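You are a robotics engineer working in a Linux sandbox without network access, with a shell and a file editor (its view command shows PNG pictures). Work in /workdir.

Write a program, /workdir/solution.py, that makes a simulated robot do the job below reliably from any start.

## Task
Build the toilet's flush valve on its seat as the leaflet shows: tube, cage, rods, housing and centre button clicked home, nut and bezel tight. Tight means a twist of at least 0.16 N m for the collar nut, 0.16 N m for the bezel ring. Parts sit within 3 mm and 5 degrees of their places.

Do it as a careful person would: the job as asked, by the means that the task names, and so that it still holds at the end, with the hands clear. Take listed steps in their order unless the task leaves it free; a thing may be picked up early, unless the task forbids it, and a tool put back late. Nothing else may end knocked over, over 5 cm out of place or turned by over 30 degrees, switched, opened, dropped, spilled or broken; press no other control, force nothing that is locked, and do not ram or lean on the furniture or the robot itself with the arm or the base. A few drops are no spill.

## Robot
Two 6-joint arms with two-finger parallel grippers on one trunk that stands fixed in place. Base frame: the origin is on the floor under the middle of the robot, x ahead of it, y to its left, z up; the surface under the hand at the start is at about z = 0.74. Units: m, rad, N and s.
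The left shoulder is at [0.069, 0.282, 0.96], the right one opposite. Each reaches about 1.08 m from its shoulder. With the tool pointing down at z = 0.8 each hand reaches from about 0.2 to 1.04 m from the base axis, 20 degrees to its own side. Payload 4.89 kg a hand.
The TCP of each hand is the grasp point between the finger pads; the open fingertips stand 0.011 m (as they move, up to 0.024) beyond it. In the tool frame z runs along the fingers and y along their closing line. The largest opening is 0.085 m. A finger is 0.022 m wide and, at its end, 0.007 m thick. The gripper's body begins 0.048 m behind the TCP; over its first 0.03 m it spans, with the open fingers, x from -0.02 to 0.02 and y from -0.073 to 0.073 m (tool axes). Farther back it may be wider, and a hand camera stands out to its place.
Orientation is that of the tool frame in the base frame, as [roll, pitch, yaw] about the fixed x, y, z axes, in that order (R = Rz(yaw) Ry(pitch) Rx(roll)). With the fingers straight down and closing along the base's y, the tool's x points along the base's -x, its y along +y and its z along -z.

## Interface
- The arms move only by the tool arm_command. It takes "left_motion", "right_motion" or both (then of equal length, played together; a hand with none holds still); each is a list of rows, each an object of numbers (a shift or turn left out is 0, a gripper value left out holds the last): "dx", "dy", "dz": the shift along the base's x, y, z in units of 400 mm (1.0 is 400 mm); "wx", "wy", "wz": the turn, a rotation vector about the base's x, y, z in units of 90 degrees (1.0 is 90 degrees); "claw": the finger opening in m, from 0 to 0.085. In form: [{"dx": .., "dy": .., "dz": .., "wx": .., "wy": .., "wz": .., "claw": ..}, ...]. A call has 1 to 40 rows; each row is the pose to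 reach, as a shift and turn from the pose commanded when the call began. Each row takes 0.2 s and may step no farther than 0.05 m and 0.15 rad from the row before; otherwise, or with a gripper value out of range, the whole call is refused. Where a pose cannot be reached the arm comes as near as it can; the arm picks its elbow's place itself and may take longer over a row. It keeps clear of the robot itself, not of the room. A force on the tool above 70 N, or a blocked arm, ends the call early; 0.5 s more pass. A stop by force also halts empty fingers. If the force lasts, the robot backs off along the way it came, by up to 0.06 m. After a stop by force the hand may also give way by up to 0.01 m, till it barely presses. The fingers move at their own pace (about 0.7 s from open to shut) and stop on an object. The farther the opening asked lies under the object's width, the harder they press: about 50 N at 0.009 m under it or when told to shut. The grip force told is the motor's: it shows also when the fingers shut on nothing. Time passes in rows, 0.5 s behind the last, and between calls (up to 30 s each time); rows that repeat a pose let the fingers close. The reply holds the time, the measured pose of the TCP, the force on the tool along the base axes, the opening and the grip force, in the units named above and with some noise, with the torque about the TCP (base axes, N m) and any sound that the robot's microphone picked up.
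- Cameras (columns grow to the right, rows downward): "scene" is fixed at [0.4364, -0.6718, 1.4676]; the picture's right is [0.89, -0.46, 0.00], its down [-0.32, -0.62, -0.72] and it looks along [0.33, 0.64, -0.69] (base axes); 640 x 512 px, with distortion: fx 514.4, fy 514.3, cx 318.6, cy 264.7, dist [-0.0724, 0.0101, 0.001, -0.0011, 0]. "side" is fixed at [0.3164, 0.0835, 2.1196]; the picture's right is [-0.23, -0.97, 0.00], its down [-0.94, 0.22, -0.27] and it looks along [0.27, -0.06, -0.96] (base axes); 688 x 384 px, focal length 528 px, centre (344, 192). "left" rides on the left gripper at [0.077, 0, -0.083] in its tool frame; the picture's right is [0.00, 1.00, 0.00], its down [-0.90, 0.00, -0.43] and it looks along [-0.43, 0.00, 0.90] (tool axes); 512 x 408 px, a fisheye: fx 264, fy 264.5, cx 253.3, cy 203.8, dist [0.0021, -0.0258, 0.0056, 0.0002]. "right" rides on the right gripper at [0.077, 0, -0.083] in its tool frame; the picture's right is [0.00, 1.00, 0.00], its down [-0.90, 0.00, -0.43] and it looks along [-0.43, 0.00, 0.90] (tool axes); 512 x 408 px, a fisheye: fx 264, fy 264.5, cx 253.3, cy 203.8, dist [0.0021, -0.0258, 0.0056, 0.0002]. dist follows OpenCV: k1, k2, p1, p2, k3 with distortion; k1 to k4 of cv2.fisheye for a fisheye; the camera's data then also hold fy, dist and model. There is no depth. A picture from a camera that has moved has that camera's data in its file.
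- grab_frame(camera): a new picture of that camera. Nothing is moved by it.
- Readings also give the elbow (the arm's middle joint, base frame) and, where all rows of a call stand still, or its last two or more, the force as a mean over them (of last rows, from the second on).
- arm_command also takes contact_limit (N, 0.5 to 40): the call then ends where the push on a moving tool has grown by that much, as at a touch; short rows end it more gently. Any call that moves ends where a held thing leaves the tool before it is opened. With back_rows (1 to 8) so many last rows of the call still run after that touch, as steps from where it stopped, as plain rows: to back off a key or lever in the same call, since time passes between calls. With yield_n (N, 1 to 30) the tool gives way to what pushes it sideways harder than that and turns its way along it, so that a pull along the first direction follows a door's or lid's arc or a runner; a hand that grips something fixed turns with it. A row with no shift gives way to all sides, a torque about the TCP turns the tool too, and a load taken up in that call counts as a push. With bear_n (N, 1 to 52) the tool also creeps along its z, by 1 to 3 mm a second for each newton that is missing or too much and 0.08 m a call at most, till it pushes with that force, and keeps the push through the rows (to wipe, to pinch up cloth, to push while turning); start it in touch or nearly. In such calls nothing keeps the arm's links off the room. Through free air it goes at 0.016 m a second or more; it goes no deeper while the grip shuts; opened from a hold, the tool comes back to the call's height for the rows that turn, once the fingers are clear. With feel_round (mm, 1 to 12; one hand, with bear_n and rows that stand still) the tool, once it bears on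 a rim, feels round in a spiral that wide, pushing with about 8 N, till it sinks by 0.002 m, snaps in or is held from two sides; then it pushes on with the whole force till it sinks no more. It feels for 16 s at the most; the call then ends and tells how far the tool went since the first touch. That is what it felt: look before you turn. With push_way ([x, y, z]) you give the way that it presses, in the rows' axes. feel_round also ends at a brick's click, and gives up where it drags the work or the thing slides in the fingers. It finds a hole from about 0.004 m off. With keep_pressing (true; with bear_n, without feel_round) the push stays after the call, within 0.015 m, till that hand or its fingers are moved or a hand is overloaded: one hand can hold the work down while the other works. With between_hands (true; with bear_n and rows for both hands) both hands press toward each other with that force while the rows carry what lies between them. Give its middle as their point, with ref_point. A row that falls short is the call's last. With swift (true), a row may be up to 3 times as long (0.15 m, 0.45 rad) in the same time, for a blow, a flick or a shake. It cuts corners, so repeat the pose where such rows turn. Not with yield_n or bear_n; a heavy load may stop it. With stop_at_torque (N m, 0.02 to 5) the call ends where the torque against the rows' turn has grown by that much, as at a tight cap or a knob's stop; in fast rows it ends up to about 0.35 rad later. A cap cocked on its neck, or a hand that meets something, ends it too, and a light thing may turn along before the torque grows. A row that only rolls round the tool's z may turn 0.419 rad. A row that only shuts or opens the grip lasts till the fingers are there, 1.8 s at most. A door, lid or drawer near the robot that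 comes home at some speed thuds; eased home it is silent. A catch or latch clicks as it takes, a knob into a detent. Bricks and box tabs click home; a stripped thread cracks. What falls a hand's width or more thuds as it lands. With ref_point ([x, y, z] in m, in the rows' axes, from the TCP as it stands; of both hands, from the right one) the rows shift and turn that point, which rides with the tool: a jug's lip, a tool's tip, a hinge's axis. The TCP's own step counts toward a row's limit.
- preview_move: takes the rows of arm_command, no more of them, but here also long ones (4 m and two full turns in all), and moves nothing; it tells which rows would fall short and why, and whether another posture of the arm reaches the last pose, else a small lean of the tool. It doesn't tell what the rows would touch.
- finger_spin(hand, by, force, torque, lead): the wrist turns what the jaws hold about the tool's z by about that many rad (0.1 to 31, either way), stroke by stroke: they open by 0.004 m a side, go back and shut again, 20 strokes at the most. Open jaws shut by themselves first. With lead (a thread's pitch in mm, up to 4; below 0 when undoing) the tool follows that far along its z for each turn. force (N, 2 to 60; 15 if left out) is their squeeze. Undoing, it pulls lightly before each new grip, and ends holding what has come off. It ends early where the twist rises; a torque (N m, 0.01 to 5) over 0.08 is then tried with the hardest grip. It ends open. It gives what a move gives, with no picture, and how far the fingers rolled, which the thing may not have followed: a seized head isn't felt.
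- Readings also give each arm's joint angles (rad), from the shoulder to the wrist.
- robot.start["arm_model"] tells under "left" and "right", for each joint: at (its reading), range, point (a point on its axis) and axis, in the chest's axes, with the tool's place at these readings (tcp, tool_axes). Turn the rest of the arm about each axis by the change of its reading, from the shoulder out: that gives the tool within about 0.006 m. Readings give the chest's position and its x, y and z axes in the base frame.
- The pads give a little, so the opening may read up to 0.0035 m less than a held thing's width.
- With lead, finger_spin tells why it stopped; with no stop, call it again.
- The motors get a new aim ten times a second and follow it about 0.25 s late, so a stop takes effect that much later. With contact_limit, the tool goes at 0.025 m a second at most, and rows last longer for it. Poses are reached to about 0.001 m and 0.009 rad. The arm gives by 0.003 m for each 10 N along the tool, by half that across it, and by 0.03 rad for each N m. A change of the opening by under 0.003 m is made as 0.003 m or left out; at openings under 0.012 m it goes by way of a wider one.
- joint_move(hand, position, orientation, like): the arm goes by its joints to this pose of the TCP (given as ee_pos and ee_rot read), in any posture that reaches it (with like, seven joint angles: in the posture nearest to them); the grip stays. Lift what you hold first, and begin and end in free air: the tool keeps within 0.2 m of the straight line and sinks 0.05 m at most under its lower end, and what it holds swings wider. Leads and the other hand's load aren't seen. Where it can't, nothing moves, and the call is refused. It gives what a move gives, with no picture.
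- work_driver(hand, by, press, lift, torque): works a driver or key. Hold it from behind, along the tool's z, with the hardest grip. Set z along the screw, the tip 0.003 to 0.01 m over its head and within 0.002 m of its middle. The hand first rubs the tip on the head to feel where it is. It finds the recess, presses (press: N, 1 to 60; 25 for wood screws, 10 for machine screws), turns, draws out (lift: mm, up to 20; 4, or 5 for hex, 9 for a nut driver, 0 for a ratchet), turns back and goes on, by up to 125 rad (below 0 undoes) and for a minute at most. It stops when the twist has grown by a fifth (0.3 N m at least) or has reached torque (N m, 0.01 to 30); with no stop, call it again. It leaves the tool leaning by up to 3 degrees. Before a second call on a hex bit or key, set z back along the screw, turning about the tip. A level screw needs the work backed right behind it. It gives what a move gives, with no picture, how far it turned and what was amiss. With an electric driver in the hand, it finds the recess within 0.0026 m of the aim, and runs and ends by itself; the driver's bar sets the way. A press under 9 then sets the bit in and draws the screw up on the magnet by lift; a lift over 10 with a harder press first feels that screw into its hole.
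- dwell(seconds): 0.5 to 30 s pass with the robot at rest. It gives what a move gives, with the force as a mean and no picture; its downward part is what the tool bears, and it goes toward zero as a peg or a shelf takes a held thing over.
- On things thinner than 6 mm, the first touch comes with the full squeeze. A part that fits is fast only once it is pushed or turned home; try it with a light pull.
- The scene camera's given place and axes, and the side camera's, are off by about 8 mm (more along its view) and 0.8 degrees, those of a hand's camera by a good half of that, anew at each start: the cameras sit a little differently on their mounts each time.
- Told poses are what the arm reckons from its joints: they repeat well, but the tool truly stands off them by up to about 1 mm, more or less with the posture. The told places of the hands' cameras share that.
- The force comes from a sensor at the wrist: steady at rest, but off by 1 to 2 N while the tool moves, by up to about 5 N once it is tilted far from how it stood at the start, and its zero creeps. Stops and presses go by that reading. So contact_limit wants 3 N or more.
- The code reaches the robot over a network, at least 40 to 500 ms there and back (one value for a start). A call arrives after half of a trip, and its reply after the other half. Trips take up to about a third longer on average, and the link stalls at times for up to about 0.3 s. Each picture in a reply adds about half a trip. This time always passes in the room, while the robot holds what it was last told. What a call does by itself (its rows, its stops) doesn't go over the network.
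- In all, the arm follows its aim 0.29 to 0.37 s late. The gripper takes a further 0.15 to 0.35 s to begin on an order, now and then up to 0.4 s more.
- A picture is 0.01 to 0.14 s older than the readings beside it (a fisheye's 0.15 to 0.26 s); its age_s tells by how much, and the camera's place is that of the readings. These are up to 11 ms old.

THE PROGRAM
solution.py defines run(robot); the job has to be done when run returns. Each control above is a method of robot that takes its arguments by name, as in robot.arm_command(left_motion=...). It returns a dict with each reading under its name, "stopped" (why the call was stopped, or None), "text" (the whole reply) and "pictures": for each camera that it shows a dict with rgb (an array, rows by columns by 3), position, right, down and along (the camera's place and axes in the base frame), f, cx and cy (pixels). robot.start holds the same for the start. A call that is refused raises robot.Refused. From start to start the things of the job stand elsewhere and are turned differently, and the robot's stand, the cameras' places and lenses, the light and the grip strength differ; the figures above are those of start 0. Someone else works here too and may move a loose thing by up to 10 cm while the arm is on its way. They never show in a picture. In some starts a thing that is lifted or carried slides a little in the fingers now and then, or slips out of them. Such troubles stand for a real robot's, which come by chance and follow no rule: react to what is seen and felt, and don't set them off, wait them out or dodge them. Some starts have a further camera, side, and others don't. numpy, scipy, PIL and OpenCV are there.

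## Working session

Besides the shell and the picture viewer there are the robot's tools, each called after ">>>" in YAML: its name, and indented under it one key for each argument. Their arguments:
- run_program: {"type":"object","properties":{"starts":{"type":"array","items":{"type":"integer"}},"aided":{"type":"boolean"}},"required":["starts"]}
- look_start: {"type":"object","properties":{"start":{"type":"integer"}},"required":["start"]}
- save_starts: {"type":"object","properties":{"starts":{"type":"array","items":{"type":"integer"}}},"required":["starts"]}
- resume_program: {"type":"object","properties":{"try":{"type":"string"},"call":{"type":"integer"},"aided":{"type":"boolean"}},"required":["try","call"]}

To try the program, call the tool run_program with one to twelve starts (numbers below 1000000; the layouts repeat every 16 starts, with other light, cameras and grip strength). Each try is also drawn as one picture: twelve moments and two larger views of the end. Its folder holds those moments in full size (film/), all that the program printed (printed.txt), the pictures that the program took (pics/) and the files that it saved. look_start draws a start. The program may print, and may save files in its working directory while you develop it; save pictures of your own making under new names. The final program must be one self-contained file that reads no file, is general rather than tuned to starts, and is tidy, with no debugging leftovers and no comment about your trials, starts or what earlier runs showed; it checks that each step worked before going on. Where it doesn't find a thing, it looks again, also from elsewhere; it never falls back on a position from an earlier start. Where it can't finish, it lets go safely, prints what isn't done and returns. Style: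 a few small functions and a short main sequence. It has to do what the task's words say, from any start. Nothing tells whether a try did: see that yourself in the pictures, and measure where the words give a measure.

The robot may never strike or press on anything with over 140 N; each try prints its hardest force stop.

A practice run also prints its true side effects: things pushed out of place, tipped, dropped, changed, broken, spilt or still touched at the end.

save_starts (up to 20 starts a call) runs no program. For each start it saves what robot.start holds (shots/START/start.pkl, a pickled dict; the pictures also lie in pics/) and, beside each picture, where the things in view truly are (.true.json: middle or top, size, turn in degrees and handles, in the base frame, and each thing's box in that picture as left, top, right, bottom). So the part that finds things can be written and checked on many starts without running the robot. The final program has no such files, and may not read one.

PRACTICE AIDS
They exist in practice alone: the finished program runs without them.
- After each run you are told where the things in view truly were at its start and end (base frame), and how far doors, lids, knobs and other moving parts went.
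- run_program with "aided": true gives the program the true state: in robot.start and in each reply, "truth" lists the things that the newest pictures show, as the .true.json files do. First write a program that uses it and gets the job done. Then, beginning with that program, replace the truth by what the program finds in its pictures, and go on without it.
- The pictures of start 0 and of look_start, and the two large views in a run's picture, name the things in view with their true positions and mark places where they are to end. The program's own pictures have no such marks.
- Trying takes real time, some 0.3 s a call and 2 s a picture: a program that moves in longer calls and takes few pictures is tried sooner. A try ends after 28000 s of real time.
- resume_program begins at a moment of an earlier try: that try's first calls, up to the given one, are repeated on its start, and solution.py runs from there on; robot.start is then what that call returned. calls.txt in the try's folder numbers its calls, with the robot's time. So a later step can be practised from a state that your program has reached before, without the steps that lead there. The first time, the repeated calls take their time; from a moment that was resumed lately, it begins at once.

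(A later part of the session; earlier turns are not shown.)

```bash
cd /workdir && cat src/30_bench.py src/40_plan.py
```

```text
# ---------------------------------------------------------------- the bench

SURE = 0.16     # the least quality at which a thing counts as seen
PLAIN = 0.42    # and the least at which it needs no closer look
TABLE_TOP = (216, 320, 530)     # how far it reaches from the seat, short of its edges: behind, ahead and beside


def in_holder(holder, name):
    return holder @ pose(IN_HOLDER[name], 0, 6)


class Bench:
    """The two hands, and where every thing was last seen."""

    def __init__(self, robot):
        self.hands = [Hand(robot, side) for side in ("left", "right")]
        self.at, self.built = {}, []
        self.places = []    # spots on the table between those where things stood at first
        self.misses = []    # where a part was sought in vain: (name, pose)

    def solids(self, *left_out):
        return [(SHAPES[name], frame) for name, frame in self.at.items() if name not in left_out]

    def ceiling(self, *left_out):
        """The height at which a hand passes over everything but the leaflet."""
        return 18 + max([TABLE + 180 * (len(self.at) < 3)]
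                        + [apply(frame, shape.hull)[:, 2].max() for shape, frame in self.solids("leaflet", *left_out)])

    def home(self, part):
        return self.at["seat"] @ pose(part.x, 0, part.foot)

    def unclicked(self):
        """How many of the built parts' clicks have not been heard to take."""
        return sum(name in PRESSED for name in self.built) - sum(hand.clicks for hand in self.hands)

    def find(self, survey, names):
        """Notes those of the named things that the survey shows resting as they came, the surest first, in two rounds."""
        standing = [name for name in names if name in IN_HOLDER]
        for _ in range(2):
            found = [(fit, name, frame) for name in sorted(set(names) - set(standing) - set(self.at))
                     for fit, frame in self.sightings(survey, name, standing)]
            for fit, name, frame in sorted(found, key=lambda entry: -entry[0]):
                if fit > SURE and name not in self.at and not misplaced(SHAPES[name], frame, self.solids()):
                    self.at[name] = frame
                    self.at.update({own: in_holder(frame, own) for own in standing if name == "holder"})

    def sightings(self, survey, name, standing):
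        """Where a thing may rest as it came; the parts standing in the holder tell which way round that is."""
        found = survey.sightings(name, lying(SHAPES[name]) if name == "centre button" else pose(), self.solids())
        if name != "holder" or not standing:
            return found
        return [(min(fit, 2 * np.mean([quality(survey.views, SHAPES[own], in_holder(way, own)) for own in standing])), way)
                for fit, frame in found for way in (frame, frame @ pose(yaw=np.pi))]

    def free_places(self, name):
        """The spots with the most room for setting a part down."""
        taken = np.vstack([apply(frame, shape.hull)[:, :2] for shape, frame in self.solids(name)])
        places = np.array(self.places)
        worth = np.minimum(norm(places[:, None] - taken, axis=-1).min(1), 130) - abs(places[:, 0] - 620) / 10
        best = []
        for place in places[np.argsort(-worth)]:
            if all(norm(place - other) > 80 for other in best):
                best.append(place)
        return best[:4]

    def travel(self, hand, goal, gap=None):
        """Takes a hand up, over everything and down to goal, with the other hand out of the way."""
        for other in self.hands:
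            if other is not hand or not (hand.load or self.way(hand, goal)):
                self.park(other)
        self.over(hand, goal, gap)

    def park(self, hand, extra=0):
        """Takes an empty hand to its rest, by its joints where no straight way leads there."""
        if not near(hand.pose, hand.rest, 15, 0.1):
            try:
                self.over(hand, hand.rest, 85, extra)
            except Failed:
                hand.swing_to_rest()

    def way(self, hand, goal, extra=0):
        load = [apply(hand.held, hand.load.shape.hull)] if hand.load else []
        return hand.route(hand.pose, goal, self.ceiling() + extra, self.solids(), load, 0)

    def over(self, hand, goal, gap=None, extra=0):
        for _ in range(2):
            frames = self.way(hand, goal, extra)
            if frames is None:
                break
            clear = 1 + np.argmax([frame[2, 3] > self.ceiling() + extra + 20 for frame in frames])
            dev_drop(hand, frames)
            arrived = hand.send(frames + [goal] * 2, gap, clear) and near(hand.pose, goal, 15, 0.1)
            if norm(hand.force) > 15 or re.search("force|blocked", str(hand.reply["stopped"])):
                hand.back_off()
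                break
            if arrived:
                return
        raise Failed(f"the {hand.side} hand did not get where it had to")

    def view_from(self, hand, place):
        """A picture from about this pose of the tool, leaning as far as the reach needs; none if it is out of reach."""
        for lean in (0, -0.15, -0.3, -0.45):
            goal = place @ pose(pitch=lean)
            if hand.reaches([goal]):
                with suppress(Failed):
                    self.travel(hand, goal, 85)
                    return [hand.look()]
        return []

    def sweep(self, hand, shift=0):
        """Pictures of this hand's half of the table."""
        x, y = self.at["seat"][:2, 3] + shift
        height = max(TABLE + 260, self.ceiling() + 15)
        return [view for dx, dy in ((-80, 130), (50, 130), (190, 130), (190, 380), (50, 380), (-80, 380))
                for view in self.view_from(hand, tool_pose(x + dx, y + hand.sign * dy, height))]


def find_seat(bench):
    for hand, x, y in zip(bench.hands * 2, (640, 640, 520, 780), (40, -120, 160, -40)):
        views = bench.view_from(hand, tool_pose(x, y, TABLE + 310))
        fit, frame = max(Survey(views).sightings("seat", pose()), key=lambda entry: entry[0], default=(0, None))
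        if fit > 0.33:
            return frame
    raise Failed("the seat was not found")


def look_round(bench):
    """Finds the seat, calibrates both cameras on it and finds all the other things."""
    bench.at["seat"] = find_seat(bench)
    x, y = bench.at["seat"][:2, 3]
    close, wide = [], []
    for hand in bench.hands:
        close = [view for yaw, z in ((-1.5, 155), (0, 155), (1.5, 155), (2.2 * hand.sign, 200), (-2.7 * hand.sign, 200))
                 for view in bench.view_from(hand, tool_pose(x, y, TABLE + z, yaw))]
        wide += bench.sweep(hand)
        bench.at["seat"] = calibrate(close + [view for view in wide if view.hand is hand], bench.at["seat"])
    dots = [np.median([view.colour(apply(bench.at["seat"], np.array([[at, 0, 34]]))) for view in close], axis=0)
            for at in (66.4, -66.4)]
    if (dots[0] - dots[1]) @ (0, 1, -1) < 0:
        bench.at["seat"] = bench.at["seat"] @ pose(yaw=np.pi)
    survey = Survey(wide)
    bench.at["leaflet"] = survey.leaflet(bench.at["seat"])
    bench.find(survey, SHAPES)
    spots = [frame[:2, 3] for name, frame in bench.at.items() if name != "leaflet"]
    bench.places = [(a + b) / 2 for a, b in itertools.combinations_with_replacement(spots, 2)]


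def strays(bench, views, part):
    """Where the pictures may show a part that has fallen, any way up onto something flat or onto its mate; the likeliest first."""
    name, shape, others = part.name, part.shape, bench.solids()
    for view in views:
        view.overlook(bench.solids("leaflet"))
    survey = Survey(views, [(SHAPES[own], bench.at[own]) for own in bench.built])
    rests = [pose(), lying(shape), reversed_(shape, pose())][:1 + min(len(shape.rings), 2)]
    floors = [(survey.around(bench.at["seat"], *TABLE_TOP), 0)]
    floors += [(survey.around(bench.at[own]), SHAPES[own].boxes[0][5]) for own in ("seat", "holder") if own in bench.at]
    found = [sighting for (plan, height), rest in itertools.product(floors, rests)
             for sighting in plan.sightings(name, raised(rest, height), others)]
    guesses = [raised(bench.home(part), height) for height in np.arange(0, part.way + 1, 1.5)]
    if name in IN_HOLDER and "holder" in bench.at:
        guesses += [in_holder(bench.at["holder"] @ pose(yaw=yaw), name) for yaw in (0, np.pi)]
    found += [(1.3 * quality(survey.nearest(frame), shape, frame, others), frame) for frame in guesses]
    found = [(fit * 0.6 ** sum(own == name and norm((miss - frame)[:3, 2:] * (30, 1)) < 15 for own, miss in bench.misses), frame)
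             for fit, frame in found]
    say("stray", name, [(round(float(fit), 2), round(frame[2, 2]), np.round(frame[:3, 3])) for fit, frame in sorted(found, key=lambda entry: -entry[0])[:4]])
    return sorted(found, key=lambda entry: -entry[0])


def look_about(bench, shape, frame):
    """Pictures of a thing from three sides, each from as near as there is room."""
    x, y, z = apply(frame, shape.hull).mean(0)
    hand, views = bench.hands[int(y < bench.at["seat"][1, 3])], []
    solids = bench.solids() + [(shape, frame)]
    for yaw in (-1.3, 0, 1.3):
        for height, lean in itertools.product((110, 170, 240), (0, -0.3)):
            goal = tool_pose(x, y, z + height, yaw, lean)
            if merit(hand, goal, 85, solids, bench.ceiling()) >= AMPLE:
                views += bench.view_from(hand, goal)
                break
    return views


def find_moved(bench, views, stray):
    """Forgets where the stray part was, and finds anew the other loose things that are no longer seen in their places."""
    loose = set(SHAPES) - {"seat", "leaflet", stray.name, *bench.built}
    survey = Survey(views, [(SHAPES[name], bench.at[name]) for name in bench.built])
    gone = {name for name in (loose & set(bench.at)) - set(IN_HOLDER)
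            if quality(survey.nearest(bench.at[name]), SHAPES[name], bench.at[name], bench.solids(name)) < 1.5 * SURE}
    gone |= loose & set(IN_HOLDER) if "holder" in gone else set()
    bench.at = {name: frame for name, frame in bench.at.items() if name not in (stray.name, *gone)}
    say("gone", gone)
    bench.find(survey, loose)


def look_again(bench, stray, shift):
    """Looks for a part that may lie anywhere and any way up; its likeliest places get a closer look."""
    views = [view for hand in bench.hands for view in bench.sweep(hand, shift)]
    dump("sweep", bench, views)
    find_moved(bench, views, stray)
    rough = strays(bench, views, stray)
    found = [(fit, frame) for fit, frame in rough if fit > PLAIN]
    for _ in range(3):
        if rough and not any(fit > PLAIN for fit, _ in found):
            place = rough[0][1]
            close = look_about(bench, stray.shape, place)
            dump("close", bench, close)
            found += strays(bench, close, stray) if close else rough[:1]
            rough = [(fit, frame) for fit, frame in rough if norm((frame - place)[:2, 3]) > 60]
    fit, frame = max(found, key=lambda entry: entry[0], default=(0, None))
    if fit > SURE:
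        bench.at[stray.name] = frame


# ---------------------------------------------------------------- choosing a grip

AMPLE = 6       # more room than this round the hand is no better
LOOK = 50       # a part is looked at from this far over its grip
HOVER = 18      # and its place from this far over its first touch
BESIDE = 35     # a hand that holds the work from the side comes in from this far
SPARE = 12      # the fingers open this much wider than a part
SWING = 0.17    # a hand turns this far each way beside the one that holds the work
EVERY = np.arange(24) * np.pi / 12
SIDEWAYS = (1.35, np.pi / 2, 1.1, 1.8, 0.9, 2.05)       # leans for a slim part that lies
TIPPING = (0, 0.78, -0.78, 0.97, -0.6, 0.6, -0.97)      # and for one that is set down, perhaps turned by a quarter


@dataclass
class Plan:
    hand: Hand
    part: Part
    grip: np.ndarray    # the tool's pose in the part's frame
    goal: np.ndarray    # the part's pose where it goes
    slide: float        # how far over that it is let go


def grip_pose(part, lean, shift):
    """The tool in the part's frame, with the lowest corner of the pads at the part's floor."""
    beyond = min(8 * abs(np.sin(lean)), part.depth - 11 * abs(np.cos(lean)))
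    tip = tool_pose(shift - beyond * np.sign(lean), 0, part.floor + 11 * abs(np.sin(lean)), 0, lean)
    return twist(part.base) @ tip @ pose(z=-fingertip(part.width))


def room(hand, tool, gap, solids):
    """The least distance from the hand and its arm to the solids; below 0 if it would touch the table."""
    if lowest(whole_hand(round(gap)), tool) < TABLE + 1:
        return -AMPLE
    return min(spacing(whole_hand(round(gap)), tool, solids), hand.arm_room(tool, solids))


def merit(hand, tool, gap, solids, ceiling):
    """How well the hand can go straight down to this pose; below 0 it cannot."""
    if not hand.reaches([tool]):
        return -99
    column = [raised(tool, height) for height in np.linspace(0, max(ceiling + 40 - tool[2, 3], 0), 5)[1:]]
    drawn = [near for far, near in zip(column, hand.drawn_in(column)) if norm(far - near) > 1]
    return min([AMPLE, room(hand, tool, gap, solids)] + [room(hand, near, gap, solids) - 5 for near in drawn])


def awkward(hand, tool):
    """A small cost for a wrist that is turned far, an arm that is stretched or a pose that has given trouble."""
    _, axis, end = hand.wrist(tool)
    return (0.5 * (1 + tool[:3, 0] @ axis / norm(axis)) + max(norm(end - hand.base) - 740, 0) / 60
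            + sum(near(tool, other, 25, 0.6) for other in hand.shunned))


def good_turns(hand, frame, grip, turns, gap, solids, ceiling, point, hover):
    """The turns of a grip about a part's axis that leave room for the hand, as (worth, turn), the best first.

    From hover above it, the camera should see the point.
    """
    good = []
    tools = [(frame @ pose(yaw=turn) @ grip, turn) for turn in turns]
    for cost, turn, tool in sorted(((awkward(hand, tool), turn, tool) for tool, turn in tools), key=lambda entry: entry[0]):
        while good and max(good)[0] >= AMPLE - cost:
            yield good.pop(good.index(max(good)))
        clear = merit(hand, tool, gap, solids, ceiling)
        if clear > 0.5:
            sight = np.linspace(point, (raised(tool, hover) @ CAMERA)[:3, 3], 30)[5:]
            good.append((clear - cost - 4 + min([4] + [shape.distance(apply(inv(at), sight)) / 3 for shape, at in solids]), turn))
    yield from sorted(good, reverse=True)


def choose_grip(bench, part, frame, goal):
    """The hand and the grip with the most room, both where the part is and where it goes."""
    solids, ceiling = bench.solids(part.name), bench.ceiling()
    top = (frame @ pose(z=part.shape.height * (frame[2, 2] > -0.5)))[:3, 3]
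    options = [(4 * abs(lean - part.leans[0]) + 0.5 * (shift != -4 * bool(part.x)) + slide / 20
                + 0.3 * (hand.sign * (frame - goal)[1, 3] < 0), hand, grip_pose(part, lean, shift), slide)
               for hand, lean, shift, slide in itertools.product(bench.hands, part.leans, (0, 4, -4), part.slides)]
    best, plan = -99, None
    for cost, hand, grip, slide in sorted(options, key=lambda option: option[0]):
        if 2 * AMPLE - cost <= best:
            break
        picks = good_turns(hand, frame, grip, part.turns or EVERY, part.width + SPARE, solids, ceiling, top, LOOK)
        for worth, pick in itertools.islice(picks, 1):
            own = pose(yaw=pick) @ grip
            load = [apply(inv(own), part.shape.hull)]
            for more, turn in good_turns(hand, raised(goal, slide), own, (0, np.pi) if part.turns else EVERY, part.width + 6,
                                         solids, ceiling, raised(goal, part.way)[:3, 3], part.way + HOVER - slide):
                if worth + more - cost <= best:
                    break
                if hand.route(frame @ own, raised(goal, part.way + HOVER) @ pose(yaw=turn) @ own, ceiling, solids, load):
                    best, plan = worth + more - cost, Plan(hand, part, own, goal @ pose(yaw=turn), slide)
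    return plan


def table_moves(part, upright):
    """Ways to grip a part that stands (1), lies (0) or is upside down (-1), each with how it may then be set down."""
    height, radius = part.shape.height, part.shape.radius
    part = replace(part, mate="", x=0, slides=(0,), leans=TIPPING)
    if upright == 1:
        return [(part, pose())]
    part = replace(part, depth=radius - 1.6)
    if upright == -1:
        return [(replace(part, width=2 * radius, floor=max(height - 30, 2), base=(0, 0, height, np.pi, 0, 0)), lying(part.shape))]
    floors = (part.floor, height / 2 - 11, -3) if part.width > 2 * radius - 1 else (part.floor,)
    ways = [replace(part, floor=floor, leans=SIDEWAYS) for floor in floors]
    if height < 70:
        ways.append(replace(part, width=height, floor=-min(radius - 4, 16), leans=(0,), base=(0, 0, height / 2, np.pi / 2, 0, 0)))
    return [(part, pose())] * (part.name not in SLIM) + [(way, lying(part.shape)) for way in ways]


def choose_move(bench, part, frame, detours=2):
    """The first move of a part's way home: straight there, or to a free spot where it is easier to grip."""
    upright, slim = round(frame[2, 2]), part.name in SLIM
    if upright == 1 or upright == 0 and slim:
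        own = part if upright else replace(part, leans=SIDEWAYS, depth=part.shape.radius - 1.6)
        plan = choose_grip(bench, own, frame, bench.home(part))
        if plan:
            return plan
    for moved, rest in table_moves(part, upright):
        more = int(rest[2, 2] < 0.5 and not slim)
        if more < detours and choose_grip(bench, moved, frame, frame):
            for yaw, place in itertools.product((np.pi, np.pi / 2, -np.pi / 2), bench.free_places(part.name)):
                plan = choose_grip(bench, moved, frame, pose(*place, TABLE, yaw) @ rest)
                if plan and choose_move(bench, part, plan.goal, more):
                    return plan


def choose_pair(bench, still, turning):
    """A hand and pose that hold one built part from the side, and a hand and pose that turn another from above."""
    ceiling, options = bench.ceiling(), []
    for (holder, turner), lean, turn in itertools.product((bench.hands, bench.hands[::-1]), (np.pi / 2, -np.pi / 2), EVERY):
        side = bench.home(still) @ pose(yaw=turn) @ grip_pose(still, lean, 0)
        for quarter in (np.pi / 2, -np.pi / 2):
            top = bench.home(turning) @ pose(yaw=turn + quarter) @ grip_pose(turning, 0, 0)
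            ends = [top @ pose(yaw=angle) for angle in (-SWING, SWING)]
            if holder.reaches([side]) and turner.reaches(ends):
                apart = norm(holder.bones(side)[:, None] - turner.bones(top), axis=-1).min()
                beside = [(whole_hand(round(still.width)), side)]
                clear = min(merit(holder, side, still.width + SPARE, bench.solids(still.name, "bezel ring"), ceiling),
                            *(spacing(whole_hand(round(turning.width) + 6), end, beside) for end in ends))
                options.append((min(clear, 3) + min(apart, 260) / 50 - awkward(holder, side), clear, holder, side, turner, top))
    for _, clear, holder, side, turner, top in sorted(options, key=lambda option: -option[0]):
        if clear > 0 and holder.route(holder.rest, side @ pose(z=-BESIDE), ceiling, bench.solids(), [], 0.5):
            say("pair", clear, holder.side, side[:3, 2], round(side[2, 0]))
            return holder, side, turner, top
    raise Failed(f"the {still.name} cannot be held")
```

```bash
cd /workdir && cat src/50_job.py
```

```text
# ---------------------------------------------------------------- taking a part

def spot(bench, view, name):
    """Corrects where a loose thing stands from a picture; tells whether it is the way round that was thought."""
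    shape, before, others = SHAPES[name], bench.at[name], bench.solids(name)
    turns = name in TWO_ENDED or abs(before[2, 2]) < 0.5
    pivot = level(before @ pose(z=shape.height / 2))
    frame = search(view, shape, before, {0: (10, 0.8), 1: (10, 0.8), 5: (0.09 * turns, 0.03)}, pivot, others)
    frame = refine([view], shape, frame, (1.5, 1.5, 0.1, 0, 0, 0.03 * turns), pivot, others)
    fit = quality([view], shape, frame, others)
    note("spot", name, view, [(shape, frame)], others, fit=fit, moved=(frame - before)[:3, 3])
    if fit < SURE or norm((frame - before)[:3, 3]) > 7:
        raise Failed(f"the {name} is not where it was")
    bench.at[name] = as_marked([view], name, frame, others)
    return bench.at[name] is frame


def take(bench, plan):
    """Grips the part and lifts it, away from anything that it might catch on; tells whether the plan still held."""
    hand, part = plan.hand, plan.part
    bench.travel(hand, raised(bench.at[part.name] @ plan.grip, LOOK), part.width + SPARE)
    if not spot(bench, hand.look(), part.name):
        return False
    if not hand.creep(bench.at[part.name] @ plan.grip):
        raise Failed(f"something is in the way of the {part.name}")
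    hand.clasp(part)
    hand.load, hand.held, hand.source = part, inv(plan.grip), bench.at.pop(part.name)
    ways = [pose()] + [pose(6 * np.cos(turn), 6 * np.sin(turn)) for turn in EVERY[::3]]
    solids = [solid for solid in bench.solids("holder") if solid[0].boxes]
    aside = max(ways, key=lambda way: min([3] + [spacing(part.shape, way @ raised(hand.source, height), solids)
                                                 for height in (8, 16, 24)]) - norm(way[:3, 3]) / 10)
    hand.send(line(hand.pose, aside @ raised(hand.pose, 2), 3) + line(aside @ raised(hand.pose, 2), aside @ raised(hand.pose, 25), 8))
    return True


def see_held(bench, hand, view, doubt=1.45):
    """Corrects how the part sits in the fingers; it has slid only if that fits the picture doubt times better."""
    part, others = hand.load, bench.solids()
    start, pivot = view.tool @ hand.held, view.tool @ pose(z=fingertip(part.width) - 10)
    slid = search(view, part.shape, start, {0: (8, 0.8), 2: (10, 1), 4: (0.24, 0.03)}, pivot, others)
    fits = [refine([view], part.shape, frame, (1, 0.7, 1, 0.004, 0.02, 0), pivot, others) for frame in (start, slid)]
    if part.name == "valve cage":
        fits = [refine([view], part.shape, frame, (0, 0, 0, 0, 0, 0.02), None, others) for frame in fits]
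    stayed, moved = (quality([view], part.shape, frame, others) for frame in fits)
    new = inv(view.tool) @ fits[int(moved > doubt * stayed + 0.02)]
    note("held", part.name, view, [(part.shape, view.tool @ new)], others, fit=[stayed, moved], moved=(new - hand.held)[:3, 3], tilt=turn_vector(new @ inv(hand.held)))
    hand.held = new


# ---------------------------------------------------------------- putting it in place

SEATED = {"rests": 3.8, "clicks": 5.5, "screws": 9.3}   # how far over its home a part may be when it is first felt to stop
THREAD = 7      # how far a screwed part runs down, at 2 mm a turn


def release(bench, hand, frame):
    bench.at[hand.load.name] = frame
    hand.let_go()
    hand.move(raised(hand.pose, 40), step=15)


def set_down(bench, hand, goal):
    """Puts the held part down away from the valve."""
    bench.travel(hand, raised(goal, 25) @ inv(hand.held))
    see_held(bench, hand, hand.look())
    hand.move(raised(goal, 20) @ inv(hand.held), step=6)
    hand.creep(raised(goal, -8) @ inv(hand.held), 3, 4)
    say("set down", (hand.pose @ hand.held - goal)[:3, 3])
    release(bench, hand, goal)


def see_place(bench, hand, view):
    """How far the picture shows the way in to lie beside where it was thought."""
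    part = hand.load
    shape, frame = SHAPES[part.mate], bench.at[part.mate]
    others = bench.solids(part.mate) + [(part.shape, view.tool @ hand.held)]
    entry = level(raised(bench.home(part), part.way))
    new = refine([view], shape, frame, (1, 1, 0.1, 0.005, 0.005, 0.005 * (part.mate in TWO_ENDED)), entry, others)
    note("mate", part.mate, view, [(shape, new)], others, fit=quality([view], shape, new, others), moved=(new @ inv(frame) @ entry - entry)[:3, 3], tilt=turn_vector(new @ inv(frame)))
    return (new @ inv(frame) @ entry - entry)[:2, 3]


def align(bench, plan, doubt):
    """Brings the held part just over its mate; returns its home as the hand's camera sees it."""
    hand, part, shifts = plan.hand, plan.part, []
    bench.travel(hand, raised(plan.goal, part.way + HOVER) @ inv(hand.held))
    for height in (5, 2):
        view = hand.look()
        see_held(bench, hand, view, doubt)
        shifts.append(see_place(bench, hand, view))
        home = pose(*np.mean(shifts, axis=0)) @ plan.goal
        hand.move(raised(home, part.way + height) @ inv(hand.held), step=6)
    return home


def lower(plan, home):
    """Lowers the held part onto its mate, feeling round where it catches; tells whether it went down."""
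    hand = plan.hand
    for attempt in range(4):
        if attempt:
            hand.bear([hand.pose] * 5, 12, feel_round=3)
            brief(hand)
            home = pose(*(hand.pose @ hand.held - home)[:2, 3]) @ home
        hand.creep(raised(home, plan.slide or -6) @ inv(hand.held), step=3)
        say("down", (hand.pose @ hand.held - home)[:3, 3], hand.force)
        if (hand.pose @ hand.held - home)[2, 3] < plan.slide + SEATED[plan.part.joint]:
            return True
    return False


def fit(bench, plan):
    """Puts the held part home and lets it go there."""
    hand, part = plan.hand, plan.part
    if not any(lower(plan, align(bench, plan, doubt)) for doubt in (1.45, 1.15)):
        raise Failed(f"the {part.name} does not go down")
    if part.name == "collar nut" and (hand.pose @ hand.held - plan.goal)[2, 3] < 3.5:
        print("The collar nut slides past its thread: turning it over.")
        hand.held = reversed_(part.shape, hand.held)
        return set_down(bench, hand, reversed_(part.shape, hand.source))
    for force in (22, 30) * (part.joint == "clicks"):
        if bench.unclicked() >= 0:
            hand.press(force)
            say("press", force, (hand.pose @ hand.held - plan.goal)[:3, 3], hand.force, bench.unclicked())
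    bench.built.append(part.name)
    release(bench, hand, raised(bench.home(part), THREAD * (part.joint == "screws")))
    check(bench, hand, part)


# ---------------------------------------------------------------- making it fast

SNUG, TIGHT = 0.12, 0.24    # N m
PAIRS = {"collar nut": (PART["collar nut"], replace(PART["overflow tube"], floor=156), -1),     # held, turned, and which way
         "bezel ring": (replace(PART["button housing"], floor=-2), PART["bezel ring"], 1)}


def press_top(bench, part, force):
    """Pushes on a built part with the fingertips, which come in along their own line, under whatever overhangs it."""
    height, gap = PRESSED[part.name]
    home = bench.home(part)
    plan = choose_grip(bench, replace(part, mate="", floor=height, width=gap), home, home)
    if not plan:
        return
    hand, tool = plan.hand, home @ plan.grip
    bench.travel(hand, raised(tool, 6) @ pose(z=-LOOK), gap)
    if hand.creep(raised(tool, 6), 5):
        hand.creep(raised(tool, -10), 3)
        if force > 40:
            hand.bear([hand.pose] * 8, force)
        else:
            hand.press(force)
    else:
        hand.shunned.append(tool)
    say("top", part.name, force, (hand.pose - tool)[:3, 3], hand.force, bench.unclicked())
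    hand.back_off()


def secure(bench, part):
    """Presses the built parts, the likeliest first and ever harder, until every click has been heard."""
    clicking = [other for other in PARTS if other.name in bench.built and other.name in PRESSED]
    topmost = [other for other in clicking if not other.x and not other.turns][-1:]
    presses = itertools.product([other for other in clicking if other.x or other.turns][::-1] + topmost, (28, 40, 52))
    for other, force in sorted(presses, key=lambda press: (press[0] is not part, press[1], not press[0].x or press[0].name != part.mate)):
        if bench.unclicked() > 0:
            press_top(bench, other, force)
    if bench.unclicked() > 0:
        raise Failed(f"with the {part.name} on, a click is not home")


def run_down(bench, part):
    """Turns a part down its thread, stroke by stroke. Bearing down on it keeps the tube from turning along."""
    home = bench.home(part)
    top, height = home @ grip_pose(part, 0, 0), (bench.at[part.name] - home)[2, 3]
    hand = max(bench.hands, key=lambda hand: (hand.reaches([top @ pose(yaw=hand.roll(top))]), -norm((hand.pose - top)[:3, 3])))
    for stroke in range(8):
        tool = raised(top, max(height, 1.5))
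        tool = tool @ pose(yaw=hand.roll(tool) - 2.8)
        if stroke:
            hand.send([raised(hand.pose, 22) @ pose(yaw=angle) for angle in np.linspace(0, hand.roll(hand.pose) - 2.8, 18)]
                      + [raised(tool, 22)] * 2)
        else:
            bench.travel(hand, raised(tool, 15), part.width + SPARE)
        hand.move(tool, step=8)
        hand.clasp(part)
        snug = not hand.bear([hand.pose @ pose(yaw=0.15 * max(row - 2, 0)) for row in range(40)], 18, stop_at_torque=SNUG)
        height -= (2.8 - hand.roll(hand.pose)) / np.pi
        bench.at[part.name] = raised(home, max(height, 0))
        say("stroke", snug, height, (hand.pose - tool)[:3, 3], hand.force, hand.reply[hand.side + "_wrist_torque"][2])
        hand.let_go(SPARE)
        if height < (1.9 if snug else 0.3):
            break
    hand.back_off()
    bench.at[part.name] = home


def wind(turner, part, top, way):
    """Turns a part in short strokes until two in a row are stopped by the twist."""
    start, stops = top @ pose(yaw=-way * SWING), 0
    for _ in range(30):
        if not turner.creep(start):
            raise Failed(f"something is in the way of the {part.name}")
        turner.clasp(part)
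        turner.send([turner.pose @ pose(yaw=way * angle) for angle in np.linspace(0, 2 * SWING, 12)], stop_at_torque=TIGHT)
        stops = (stops + 1) * ("torque grew" in str(turner.reply["stopped"]))
        say("turn", stops, turn_vector(inv(start) @ turner.pose)[2], (turner.pose - top)[:3, 3], turner.force, turner.reply[turner.side + "_wrist_torque"][2])
        turner.let_go(6)
        if stops == 2:
            return
    raise Failed("the thread does not come tight")


def tighten(bench, part):
    """One hand holds the work from the side while the other turns from above."""
    still, turning, way = PAIRS[part.name]
    holder, side, turner, top = choose_pair(bench, still, turning)
    holder.shunned.append(side)
    bench.travel(holder, side @ pose(z=-BESIDE), still.width + SPARE)
    try:
        if not holder.creep(side):
            raise Failed(f"something is in the way of the {still.name}")
        holder.clasp(still)
        say("holder", (holder.pose - side)[:3, 3], holder.force, holder.gap)
        bench.over(turner, raised(top, 30) @ pose(yaw=-way * SWING), turning.width + 6, 80)
        wind(turner, turning, top, way)
    finally:
        holder.grip(still.width + SPARE)
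        bench.park(turner, 80)
        holder.move(side @ pose(z=-BESIDE), step=15)


def check(bench, hand, part):
    view, others = hand.look(), bench.solids(part.name)
    home = bench.home(part)
    frame = search(view, part.shape, raised(home, 3), {2: (5, 0.5)}, None, others)
    frame = refine([view], part.shape, frame, (0.5, 0.5, 1, 0, 0, 0), None, others)
    note("check", part.name, view, [(part.shape, frame)], others, fit=quality([view], part.shape, frame, others), moved=(frame - home)[:3, 3])


# ---------------------------------------------------------------- the job

def put_back(bench):
    for hand in bench.hands:
        if hand.load:
            set_down(bench, hand, hand.source)


def carry(bench, part):
    """Makes one move of a part's way home."""
    if part.name not in bench.at:
        raise Failed(f"the {part.name} was not found")
    source = bench.at[part.name]
    plan = choose_move(bench, part, source)
    if not plan:
        bench.misses.append((part.name, source))
        raise Failed(f"the {part.name} cannot be gripped where it is")
    say(part.name, plan.hand.side, "lean", np.arccos(np.clip(-plan.grip[2, 2], -1, 1)), "slide", plan.slide, "to", plan.part.mate or plan.goal[:3, 2:].T.ravel())
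    try:
        if not take(bench, plan):
            return
        if plan.part.mate:
            fit(bench, plan)
        else:
            set_down(bench, plan.hand, plan.goal)
    except Failed:
        plan.hand.shunned += [source @ plan.grip, plan.goal @ plan.grip]
        if part.name in bench.at:
            bench.misses.append((part.name, source))
        raise


def bring_home(bench, part):
    for _ in range(6):
        carry(bench, part)
        if part.name in bench.built:
            return
    raise Failed(f"the {part.name} does not come to lie handy")


def build(bench, part):
    """Brings one part home and makes it fast, taking up a step afresh where it goes wrong."""
    steps = [bring_home] + [run_down, tighten] * (part.joint == "screws") + [secure]
    for attempt in range(9):
        try:
            put_back(bench)
            if attempt and part.name not in bench.built:
                checkpoint(bench, "trouble", quiet=True)
                look_again(bench, part, 25 * (attempt % 3 - 1))
                checkpoint(bench, "looked again", quiet=True)
            while steps:
                steps[0](bench, part)
                steps.pop(0)
            return
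        except Failed as trouble:
            print(f"Trying again: {trouble}.")
            DEV["fails"] += 1
            if DEV["fails"] > DEV.get("most", 8): raise
    raise Failed(f"the {part.name} could not be fitted")


def stand_clear(bench):
    """Sets down what is still held and takes both hands away."""
    with suppress(Failed):
        put_back(bench)
    for hand in bench.hands:
        with suppress(Failed):
            if hand.load:
                hand.creep(raised(hand.pose, TABLE - hand.pose[2, 3]))
                hand.let_go()
            bench.park(hand)


def run(robot):
    robot = Spy(robot)
    bench, done = Bench(robot), 0
    try:
        look_round(bench)
        say("missing", [name for name in SHAPES if name not in bench.at])
        for part in PARTS:
            checkpoint(bench, "before " + part.name, quiet=True)
            build(bench, part)
            done += 1
        print("The valve is built.")
    except Failed as trouble:
        print(f"Stopped: {trouble}. Not done: {', '.join(part.name for part in PARTS[done:])}.")
    stand_clear(bench)
```

```bash
cd /workdir && sed -n 1,200p runs/031_start63/log.txt | cut -c1-230 | grep -v CHECKPOINT | sed -n 60,190p
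```

```text
[174] second rod left lean 0.0 slide 0 to valve cage
[176] #32 spot second rod fit=0.49 moved=[-0.67 -0.16  0.  ]
[181] #33 held second rod fit=[0.3  0.32] moved=[-0.64  0.09 -0.13] tilt=[  0. -11.   0.]
[181] #34 mate valve cage fit=0.39 moved=[-0.21 -1.78 -0.  ] tilt=[-0. -2.  2.]
[183] #35 held second rod fit=[0.3  0.29] moved=[-0.04 -0.01 -0.14] tilt=[ 1. -2.  0.]
[183] #36 mate valve cage fit=0.37 moved=[-0.22 -1.87 -0.01] tilt=[-1.  1.  2.]
[185] down [ 0.4  -0.24  8.75] [-0.4  0.2  2.1]
[186]   >> heard: snap
[186] [569.4 -40.6 930.7] F [ 0.  -1.   1.4] gap 12.1 34.4 the left tool went since the first touch: [-0.0002, 0.0004, -0.0081] | heard: snap | stopped in row 5 (left hand): it sank and bears again, or is held from two sides; the 
[187] down [-0.14 -0.06  0.25] [ 0.5 -0.5  1.1]
[190] #37 check second rod fit=0.44 moved=[ 0.24 -0.44 -2.68]
[190] slider weight right lean 0.0 slide 0 to second rod
[194] #38 spot slider weight fit=0.36 moved=[0.51 2.46 0.01]
[196]   >> heard: pop
[199] #39 held slider weight fit=[0.19 0.24] moved=[ 0.01 -0.27 -0.38] tilt=[1. 7. 0.]
[199] #40 mate second rod fit=0.16 moved=[ 0.39 -0.67 -0.  ] tilt=[-1. -2. -0.]
[201] #41 held slider weight fit=[0.19 0.25] moved=[ 0.41  0.   -0.17] tilt=[ 1. 10.  0.]
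[201] #42 mate second rod fit=0.25 moved=[-0.22 -0.39 -0.  ] tilt=[-0.  1. -0.]
[203] down [ 1.25  0.15 61.5 ] [ 0.1 -0.1  1.7]
[204] [568.8 -37.5 901.7] F [ 0.3 -0.7  1.5] gap 28.7 44.3 the right tool went since the first touch: [-0.0012, 0.0026, -0.0587] | stopped in row 5 (right hand): it sank and bears again, or is held from two sides; the commanded po
[205] down [-0.11  0.1   2.77] [0.3 0.  1.2]
[208] #43 check slider weight fit=0.25 moved=[-0.44  0.17  1.03]
[212] top second rod 28 [ 0.67  0.32 -0.82] [-0.2 -0.9  2.5] 1
[218]   >> heard: snap
[218] top first rod 28 [1.18 0.37 0.18] [-0.1  0.5  1.8] 0
[219] stop collar left lean 0.2 slide 0 to first rod
[221] #44 spot stop collar fit=0.48 moved=[-0.01  0.04  0.  ]
[224] DROP stop collar at [519.  34. 980.]
[225]   >> heard: thud
[225] PRINT Trying again: the stop collar was dropped on purpose.
[250] gone {'ring button', 'bezel ring'}
[250] stray stop collar [(0.35, 1, array([ 480., -150.,  740.])), (0.25, 0, array([ 485., -151.,  751.])), (0.13, 1, array([572.,  39., 929.])), (0.12, 0, array([589., -67., 785.]))]
[256] stray stop collar [(0.24, 1, array([ 482., -146.,  740.])), (0.17, 0, array([ 482., -156.,  751.])), (0.1, 1, array([517., -75., 774.])), (0.08, 0, array([519., -82., 785.]))]
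[263] stray stop collar [(0.58, 1, array([ 481., -146.,  740.])), (0.32, 0, array([ 480., -153.,  751.])), (0.18, 0, array([686., 238., 773.])), (0.16, 0, array([617., -78., 785.]))]
[263] stop collar right lean 0.2 slide 0 to first rod
[266] #45 spot stop collar fit=0.37 moved=[1.72 1.7  0.  ]
[271] #46 held stop collar fit=[0.22 0.28] moved=[-0.49  0.63 -0.55] tilt=[ 0. 15.  0.]
[271] #47 mate first rod fit=0.18 moved=[-0.23 -0.43  0.  ] tilt=[-0.  2. -0.]
[273] #48 held stop collar fit=[0.27 0.44] moved=[ 3.28  0.53 -8.49] tilt=[  1. -65.  -0.]
[273] #49 mate first rod fit=0.22 moved=[-0.15  0.1  -0.  ] tilt=[ 1.  1. -0.]
[275] down [-0.01  0.15 68.38] [ 0.9 -1.5  1.5]
[276] [572.4  47.6 896.7] F [ 0.9 -0.7  2.1] gap 21.3 35.2 the right tool went since the first touch: [-0.0027, 0.0006, -0.0593] | stopped in row 5 (right hand): it sank and bears again, or is held from two sides; the commanded po
[277] down [-0.11  0.    8.84] [ 0.5 -1.1  2. ]
[278]   >> heard: pop
[278] [573.2  49.  896.8] F [ 0.8 -1.9  1.2] gap 21.3 35.5 the right tool went since the first touch: [0.0006, 0.0012, 0.0] | heard: pop | stopped in row 5 (right hand): it sank and bears again, or is held from two sides; the comm
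[279] down [-0.19  0.04  8.94] [ 0.7 -1.7  1. ]
[280]   >> heard: snap
[280] [573.   48.9 896.8] F [ 1.2 -2.1  1.5] gap 21.3 36.3 the right tool went since the first touch: [0.0, -0.0001, 0.0] | heard: snap | stopped in row 5 (right hand): it sank and bears again, or is held from two sides; the comma
[281] down [0.   0.   8.94] [ 1.  -1.8  1.1]
[282]   >> heard: pop
[283] #50 held stop collar fit=[0.44 0.51] moved=[ 0.87  0.32 -0.84] tilt=[ 0. -6. -0.]
[283] #51 mate first rod fit=0.23 moved=[-0.61  0.2  -0.  ] tilt=[ 0. -0. -0.]
[285] #52 held stop collar fit=[0.51 0.51] moved=[ 0.37  0.01 -0.65] tilt=[ 1. -1. -0.]
[285] #53 mate first rod fit=0.2 moved=[0.08 0.59 0.  ] tilt=[ 1. -1. -0.]
[287] down [ 0.3   0.35 69.5 ] [ 0.9 -1.1  2.1]
[288] [577.8  48.9 955.7] F [-0.2 -0.8  7.1] gap 21.3 35.7 the right tool went since the first touch: [0.002, 0.0001, 0.0002]
[289] down [ 0.58  0.07 69.97] [ 0.7 -0.7  1. ]
[290] [576.7  50.4 955.5] F [ 0.1 -2.2  9.8] gap 21.3 36.0 the right tool went since the first touch: [-0.0006, 0.0017, 0.0]
[291] down [-0.31  0.47 69.19] [ 0.8 -1.3  1.5]
[292] [577.7  53.2 955.7] F [ 0.5 -2.5  8.8] gap 21.3 35.8 the right tool went since the first touch: [0.001, 0.0023, 0.0]
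[293] down [ 0.16 -0.07 69.37] [ 0.9 -1.6  1.6]
[293] PRINT Trying again: the stop collar does not go down.
[295] #54 held stop collar fit=[0.57 0.58] moved=[ 0.31  0.04 -0.49] tilt=[ 0. 11. -0.]
[297] set down [ 0.09 -0.78 11.22]
[325] gone {'centre button', 'ring button'}
[325] stray stop collar [(0.38, 0, array([534., -87., 785.])), (0.32, 1, array([ 481., -152.,  740.])), (0.26, 0, array([550., -87., 785.])), (0.21, 0, array([589., -87., 785.]))]
[331] stray stop collar [(0.35, 1, array([ 478., -151.,  740.])), (0.14, 0, array([ 480., -159.,  751.])), (0.09, 0, array([525.,  18., 785.])), (0.09, 1, array([572.,  39., 875.]))]
[338] stray stop collar [(0.31, 1, array([ 484., -147.,  740.])), (0.16, 0, array([ 484., -157.,  751.])), (0.14, 0, array([537., -87., 785.])), (0.07, 0, array([ 493., -141.,  751.]))]
[345] stray stop collar [(0.27, 1, array([ 481., -149.,  740.])), (0.2, 0, array([ 487., -153.,  751.])), (0.13, 0, array([630.,  55., 751.])), (0.11, 0, array([509., -25., 785.]))]
[345] stop collar right lean 0.2 slide 0 to first rod
[347] #55 spot stop collar fit=0.32 moved=[ 6.11  6.07 -0.  ]
[347] PRINT Trying again: the stop collar is not where it was.
[373] gone {'centre button', 'ring button'}
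[373] stray stop collar [(0.25, 1, array([ 479., -149.,  740.])), (0.23, 0, array([ 489., -151.,  751.])), (0.19, 0, array([700., 329., 773.])), (0.11, 1, array([702., 320., 762.]))]
[379] stray stop collar [(0.14, 1, array([ 484., -147.,  740.])), (0.14, 0, array([ 482., -153.,  751.])), (0.1, 1, array([517., -76., 774.])), (0.1, 0, array([ 500., -168.,  751.]))]
[386] stray stop collar [(0.17, 1, array([686., 269., 762.])), (0.1, 1, array([699., 314., 762.])), (0.09, 0, array([701., 286., 773.])), (0.07, 0, array([704., 234., 773.]))]
[393] stray stop collar [(0.14, 0, array([689., 309., 773.])), (0.12, 1, array([699., 317., 762.])), (0.1, 1, array([673., 230., 762.])), (0.07, 0, array([700., 289., 773.]))]
[393] stop collar left lean 0.2 slide 0 to first rod
[395] #56 spot stop collar fit=0.23 moved=[-4.15  0.26 -0.  ]
[398] PRINT Trying again: the stop collar was not gripped.
[423] gone {'ring button'}
[423] stray stop collar [(0.21, 1, array([ 482., -151.,  740.])), (0.14, 1, array([572.,  39., 929.])), (0.13, 0, array([ 479., -157.,  751.])), (0.12, 0, array([692., 332., 773.]))]
[429] stray stop collar [(0.17, 1, array([ 484., -147.,  740.])), (0.14, 0, array([ 481., -156.,  751.])), (0.09, 1, array([517., -76., 774.])), (0.06, 1, array([552., -76., 774.]))]
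[436] stray stop collar [(0.37, 1, array([ 483., -147.,  740.])), (0.34, 0, array([599., -77., 785.])), (0.33, 0, array([ 482., -154.,  751.])), (0.2, 0, array([617., -78., 785.]))]
[442] stray stop collar [(0.07, 0, array([708., 246., 773.])), (0.07, 1, array([700., 312., 762.])), (0.06, 1, array([672., 229., 762.])), (0.05, 0, array([703., 233., 773.]))]
[442] stop collar left lean 0.2 slide 0 to first rod
[445] #57 spot stop collar fit=0.56 moved=[-0.37  0.29  0.  ]
[450] #58 held stop collar fit=[0.36 0.38] moved=[-0.18  0.08 -0.43] tilt=[ 0. -6. -0.]
[450] #59 mate first rod fit=0.17 moved=[-0.38 -0.07  0.  ] tilt=[-0.  1. -0.]
[452] #60 held stop collar fit=[0.36 0.36] moved=[ 0.05 -0.03 -0.14] tilt=[-0. -4. -0.]
[452] #61 mate first rod fit=0.28 moved=[-0.34  0.52 -0.01] tilt=[0. 0. 0.]
[454] down [ 0.09  0.09 59.63] [0.3 0.  1. ]
[455] [569.7  42.7 956.7] F [0.4 0.6 5.4] gap 21.3 43.9 the left tool went since the first touch: [0.0001, -0.0026, 0.0]
[456] down [ 0.16 -0.68 59.55] [0.5 0.5 0.9]
[457] [569.2  42.1 898.9] F [0.7 0.8 1.1] gap 21.3 43.9 the left tool went since the first touch: [-0.0008, 0.0001, -0.058] | stopped in row 5 (left hand): it sank and bears again, or is held from two sides; the commanded pose is 
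[458] down [0.  0.  1.6] [1.  0.  0.6]
[461] #62 check stop collar fit=0.43 moved=[-1.06 -0.59  1.95]
[465]   >> heard: snap
[465] top first rod 28 [ 0.78 -0.13  0.18] [-0.8 -0.2  2.3] 0
[466] small float left lean 0.0 slide 0 to first rod
[468] #63 spot small float fit=0.51 moved=[-0.3  -0.43  0.01]
[473] #64 held small float fit=[0.42 0.4 ] moved=[ 0.6   0.15 -0.57] tilt=[ 0. -5.  0.]
[473] #65 mate first rod fit=0.27 moved=[-1.05 -0.95  0.  ] tilt=[-0.  2. -0.]
[475] #66 held small float fit=[0.44 0.46] moved=[ 0.15  0.01 -0.4 ] tilt=[-0. -7. -0.]
[475] #67 mate first rod fit=0.31 moved=[-0.76 -0.83  0.  ] tilt=[-0.  1.  0.]
[477] down [-0.    0.01  1.88] [0.7 0.  1. ]
[480] #68 check small float fit=0.5 moved=[-0.89 -0.27  2.75]
[480] top bridge right lean 0.0 slide 0 to overflow tube
[483] #69 spot top bridge fit=0.21 moved=[1.04 0.27 0.  ]
[488] #70 held top bridge fit=[0.14 0.61] moved=[ 1.18  1.4  -9.25] tilt=[  1. -10.  -0.]
[488] #71 mate overflow tube fit=0.0 moved=[ 0. -0. -0.] tilt=[ 0.  0. -0.]
[490] #72 held top bridge fit=[0.66 0.66] moved=[ 0.36  0.15 -0.56] tilt=[ 0. 11.  0.]
[490] #73 mate overflow tube fit=0.0 moved=[ 0. -0. -0.] tilt=[ 0.  0. -0.]
[492] down [ 0.95  0.35 45.59] [ 0.1 -0.6  1.7]
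[493] [569.5   2.8 964.8] F [ 0.6 -0.4  1.6] gap 42.0 44.1 the right tool went since the first touch: [-0.0041, -0.0006, -0.0212] | stopped in row 5 (right hand): it sank and bears again, or is held from two sides; the commanded p
[494] down [ 0.1   0.   24.36] [ 0.8 -0.7  1.8]
[495]   >> heard: pop, pop
[495] [568.9   1.  950.4] F [ 0.4 -1.   2.2] gap 42.0 44.2 the right tool went since the first touch: [-0.0005, -0.0018, -0.0146] | heard: pop, pop | stopped in row 5 (right hand): it sank and bears again, or is held from two side
[496]   >> heard: snap
[496] down [ 0.1  -0.1   9.96] [ 0.5 -1.1  2.6]
[497]   >> heard: pop, pop, snap
```

```bash
cd /workdir && cat tmp/notes.py && cat tmp/raw.py && cat tmp/ed.py && ls runs/031_start63 | head -50
```

```text
import sys; sys.path.insert(0,'/workdir')
from dev import *
def load(run,n):
    d=pickle.load(open(glob.glob(f'/workdir/runs/{run}*/notes/{int(n):03d}.pkl')[0],'rb'))
    h=FakeHand(d['side']); h.mount=d['mount']; v=S.View(h,d['lens']); v.fingers=S.Shape(boxes=d['fingers'])
    mk=lambda L:[(S.Shape(*s),f) for s,f in L]
    return d,v,mk(d['items']),mk(d['others'])
if __name__=='__main__':
    ims=[]; run=sys.argv[1]
    for n in sys.argv[2:]:
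        if '_' in n: run=n; continue
        d,v,items,others=load(run,n)
        sh,fr=items[0]; e=v.outline(sh,fr,others)
        half=60
        if len(e): at=v.pixels(S.apply(fr,e[:,:3])); half=int(np.clip((at.max(0)-at.min(0)).max()/2+20,45,200))
        im=cv2.resize(overlay(v,items,max(1,round(190/half)),half,others),(380,380),interpolation=cv2.INTER_AREA)
        cv2.putText(im,f"{n} {d['kind']} {d['name']}",(3,14),0,.5,(0,255,255),1); ims.append(im)
    sheet(ims,min(4,len(ims)),'/workdir/tmp/a.png')
import sys; sys.path.insert(0,'/workdir'); sys.path.insert(0,'/workdir/tmp')
from notes import *
ims=[]; run=sys.argv[1]
for n in sys.argv[2:]:
    if '_' in n: run=n; continue
    d,v,items,others=load(run,n)
    sh,fr=items[0]; e=v.outline(sh,fr,others); at=v.pixels(S.apply(fr,e[:,:3])); half=int(np.clip((at.max(0)-at.min(0)).max()/2+20,45,200)); c=(at.min(0)+at.max(0))/2
    im=cv2.resize(cv2.getRectSubPix(v.rgb.astype(np.uint8)[...,::-1].copy(),(2*half,2*half),tuple(map(float,c))),(380,380),interpolation=cv2.INTER_CUBIC)
    cv2.putText(im,f"{n} {d['kind']} {d['name']}",(3,14),0,.5,(0,255,255),1); ims.append(im)
sheet(ims,min(4,len(ims)),'/workdir/tmp/a.png')
def edit(path, *pairs):
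    s=open('/workdir/'+path).read()
    for a,b in pairs:
        assert s.count(a)==1,(path,a,s.count(a))
        s=s.replace(a,b)
    open('/workdir/'+path,'w').write(s)
def between(path, start, end, new):
    s=open('/workdir/'+path).read()
    i=s.index(start); j=s.index(end,i) if end else len(s)
    open('/workdir/'+path,'w').write(s[:i]+new+s[j:])
calls.txt
close_256.pkl
close_263.pkl
close_331.pkl
close_338.pkl
close_345.pkl
close_379.pkl
close_386.pkl
close_393.pkl
close_429.pkl
close_436.pkl
close_442.pkl
close_626.pkl
close_633.pkl
close_640.pkl
close_677.pkl
close_684.pkl
close_691.pkl
close_726.pkl
close_733.pkl
close_739.pkl
close_771.pkl
close_778.pkl
close_785.pkl
close_819.pkl
close_826.pkl
close_833.pkl
close_864.pkl
close_871.pkl
close_878.pkl
close_916.pkl
close_923.pkl
close_930.pkl
close_961.pkl
close_968.pkl
close_975.pkl
film
film.png
log.txt
notes
pics
printed.txt
replies.txt
solution.py
state_124.pkl
state_155.pkl
state_174.pkl
state_190.pkl
state_219.pkl
state_225.pkl
```

```bash
cd /workdir && python tmp/notes.py 031_start63 38 39 45 46 48 54 69 70 && grep -n "" runs/031_start63/log.txt | sed -n 190,235p | cut -c1-220
```

```text
190:[488] #71 mate overflow tube fit=0.0 moved=[ 0. -0. -0.] tilt=[ 0.  0. -0.]
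191:[490] #72 held top bridge fit=[0.66 0.66] moved=[ 0.36  0.15 -0.56] tilt=[ 0. 11.  0.]
192:[490] #73 mate overflow tube fit=0.0 moved=[ 0. -0. -0.] tilt=[ 0.  0. -0.]
193:[492] down [ 0.95  0.35 45.59] [ 0.1 -0.6  1.7]
194:[493] [569.5   2.8 964.8] F [ 0.6 -0.4  1.6] gap 42.0 44.1 the right tool went since the first touch: [-0.0041, -0.0006, -0.0212] | stopped in row 5 (right hand): it sank and bears again, or is held from two sides; t
195:[494] down [ 0.1   0.   24.36] [ 0.8 -0.7  1.8]
196:[495]   >> heard: pop, pop
197:[495] [568.9   1.  950.4] F [ 0.4 -1.   2.2] gap 42.0 44.2 the right tool went since the first touch: [-0.0005, -0.0018, -0.0146] | heard: pop, pop | stopped in row 5 (right hand): it sank and bears again, or is held
198:[496]   >> heard: snap
199:[496] down [ 0.1  -0.1   9.96] [ 0.5 -1.1  2.6]
200:[497]   >> heard: pop, pop, snap
201:[497] [568.5   2.5 950.1] F [ 0.2 -1.6  1.4] gap 42.0 44.3 the right tool went since the first touch: [-0.0008, 0.0016, 0.0] | heard: pop, pop, snap | stopped in row 5 (right hand): it sank and bears again, or is hel
202:[498] down [ 0.13 -0.29  9.55] [ 0.1 -1.2  1.5]
203:[500] #74 held top bridge fit=[0.62 0.62] moved=[-0.04 -0.07 -0.38] tilt=[-0.  4.  0.]
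204:[500] #75 mate overflow tube fit=0.0 moved=[ 0. -0. -0.] tilt=[ 0.  0. -0.]
205:[502] #76 held top bridge fit=[0.63 0.63] moved=[ 0.21  0.16 -0.33] tilt=[0. 6. 0.]
206:[502] #77 mate overflow tube fit=0.0 moved=[ 0. -0. -0.] tilt=[ 0.  0. -0.]
207:[504] down [ 0.76  0.78 46.07] [ 0.3 -0.5  2.1]
208:[505] [574.2   5.6 986.1] F [ 0.7 -2.9  7.5] gap 42.0 43.6 the right tool went since the first touch: [0.0007, 0.0018, 0.0003]
209:[506] down [ 0.32  0.44 46.07] [ 0.4 -1.   0.9]
210:[507] [575.3   7.8 986. ] F [ 0.3 -2.7  9.1] gap 42.0 44.1 the right tool went since the first touch: [0.0006, 0.0015, 0.0001]
211:[508] down [-0.17 -0.21 46.16] [ 0.  -0.9  1.6]
212:[509] [577.6   8.6 986. ] F [-1.6 -0.2  8.6] gap 42.0 44.7 the right tool went since the first touch: [0.0022, 0.0003, 0.0001]
213:[510] down [ 0.12  0.27 46.06] [ 0.7 -0.3  0.1]
214:[510] PRINT Trying again: the top bridge does not go down.
215:[512] #78 held top bridge fit=[0.66 0.66] moved=[-0.06  0.02 -0.03] tilt=[ 0.  9. -0.]
216:[514] set down [ 0.45  0.34 10.6 ]
217:[516] CHECKPOINT trouble
218:[542] gone {'ring button'}
219:[542] stray top bridge [(0.49, 1, array([744., -73., 740.])), (0.14, 1, array([759., -41., 740.])), (0.13, 1, array([ 729., -106.,  740.])), (0.13, 1, array([755., -76., 740.]))]
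220:[542] CHECKPOINT looked again
221:[542] top bridge left lean 0.0 slide 0 to overflow tube
222:[546] #79 spot top bridge fit=0.72 moved=[0.42 0.45 0.02]
223:[551] #80 held top bridge fit=[0.58 0.58] moved=[ 0.38 -0.01 -0.75] tilt=[ 0. -0. -0.]
224:[551] #81 mate overflow tube fit=0.0 moved=[ 0. -0. -0.] tilt=[ 0.  0. -0.]
225:[553] #82 held top bridge fit=[0.57 0.57] moved=[ 0.05  0.   -0.03] tilt=[ 0. -0. -0.]
226:[553] #83 mate overflow tube fit=0.0 moved=[ 0. -0. -0.] tilt=[ 0.  0. -0.]
227:[555] down [0.06 0.03 0.84] [-0.1  0.   0.6]
228:[558] #84 check top bridge fit=0.57 moved=[ 0.15 -0.18  0.48]
229:[563]   >> heard: snap
230:[563] top second rod 28 [0.43 0.41 0.18] [ 0.2 -0.7  2.1] 1
231:[569]   >> heard: snap, pop
232:[569] top first rod 28 [ 0.11 -0.93 -3.8 ] [0.2 0.9 1.4] 1
233:[574] top overflow tube 28 [ 0.42 -0.81 -0.6 ] [0.2 0.3 2.4] 1
234:[580] top second rod 40 [0.33 0.31 0.28] [-0.5 -1.2  2.6] 1
235:[586]   >> heard: snap
```

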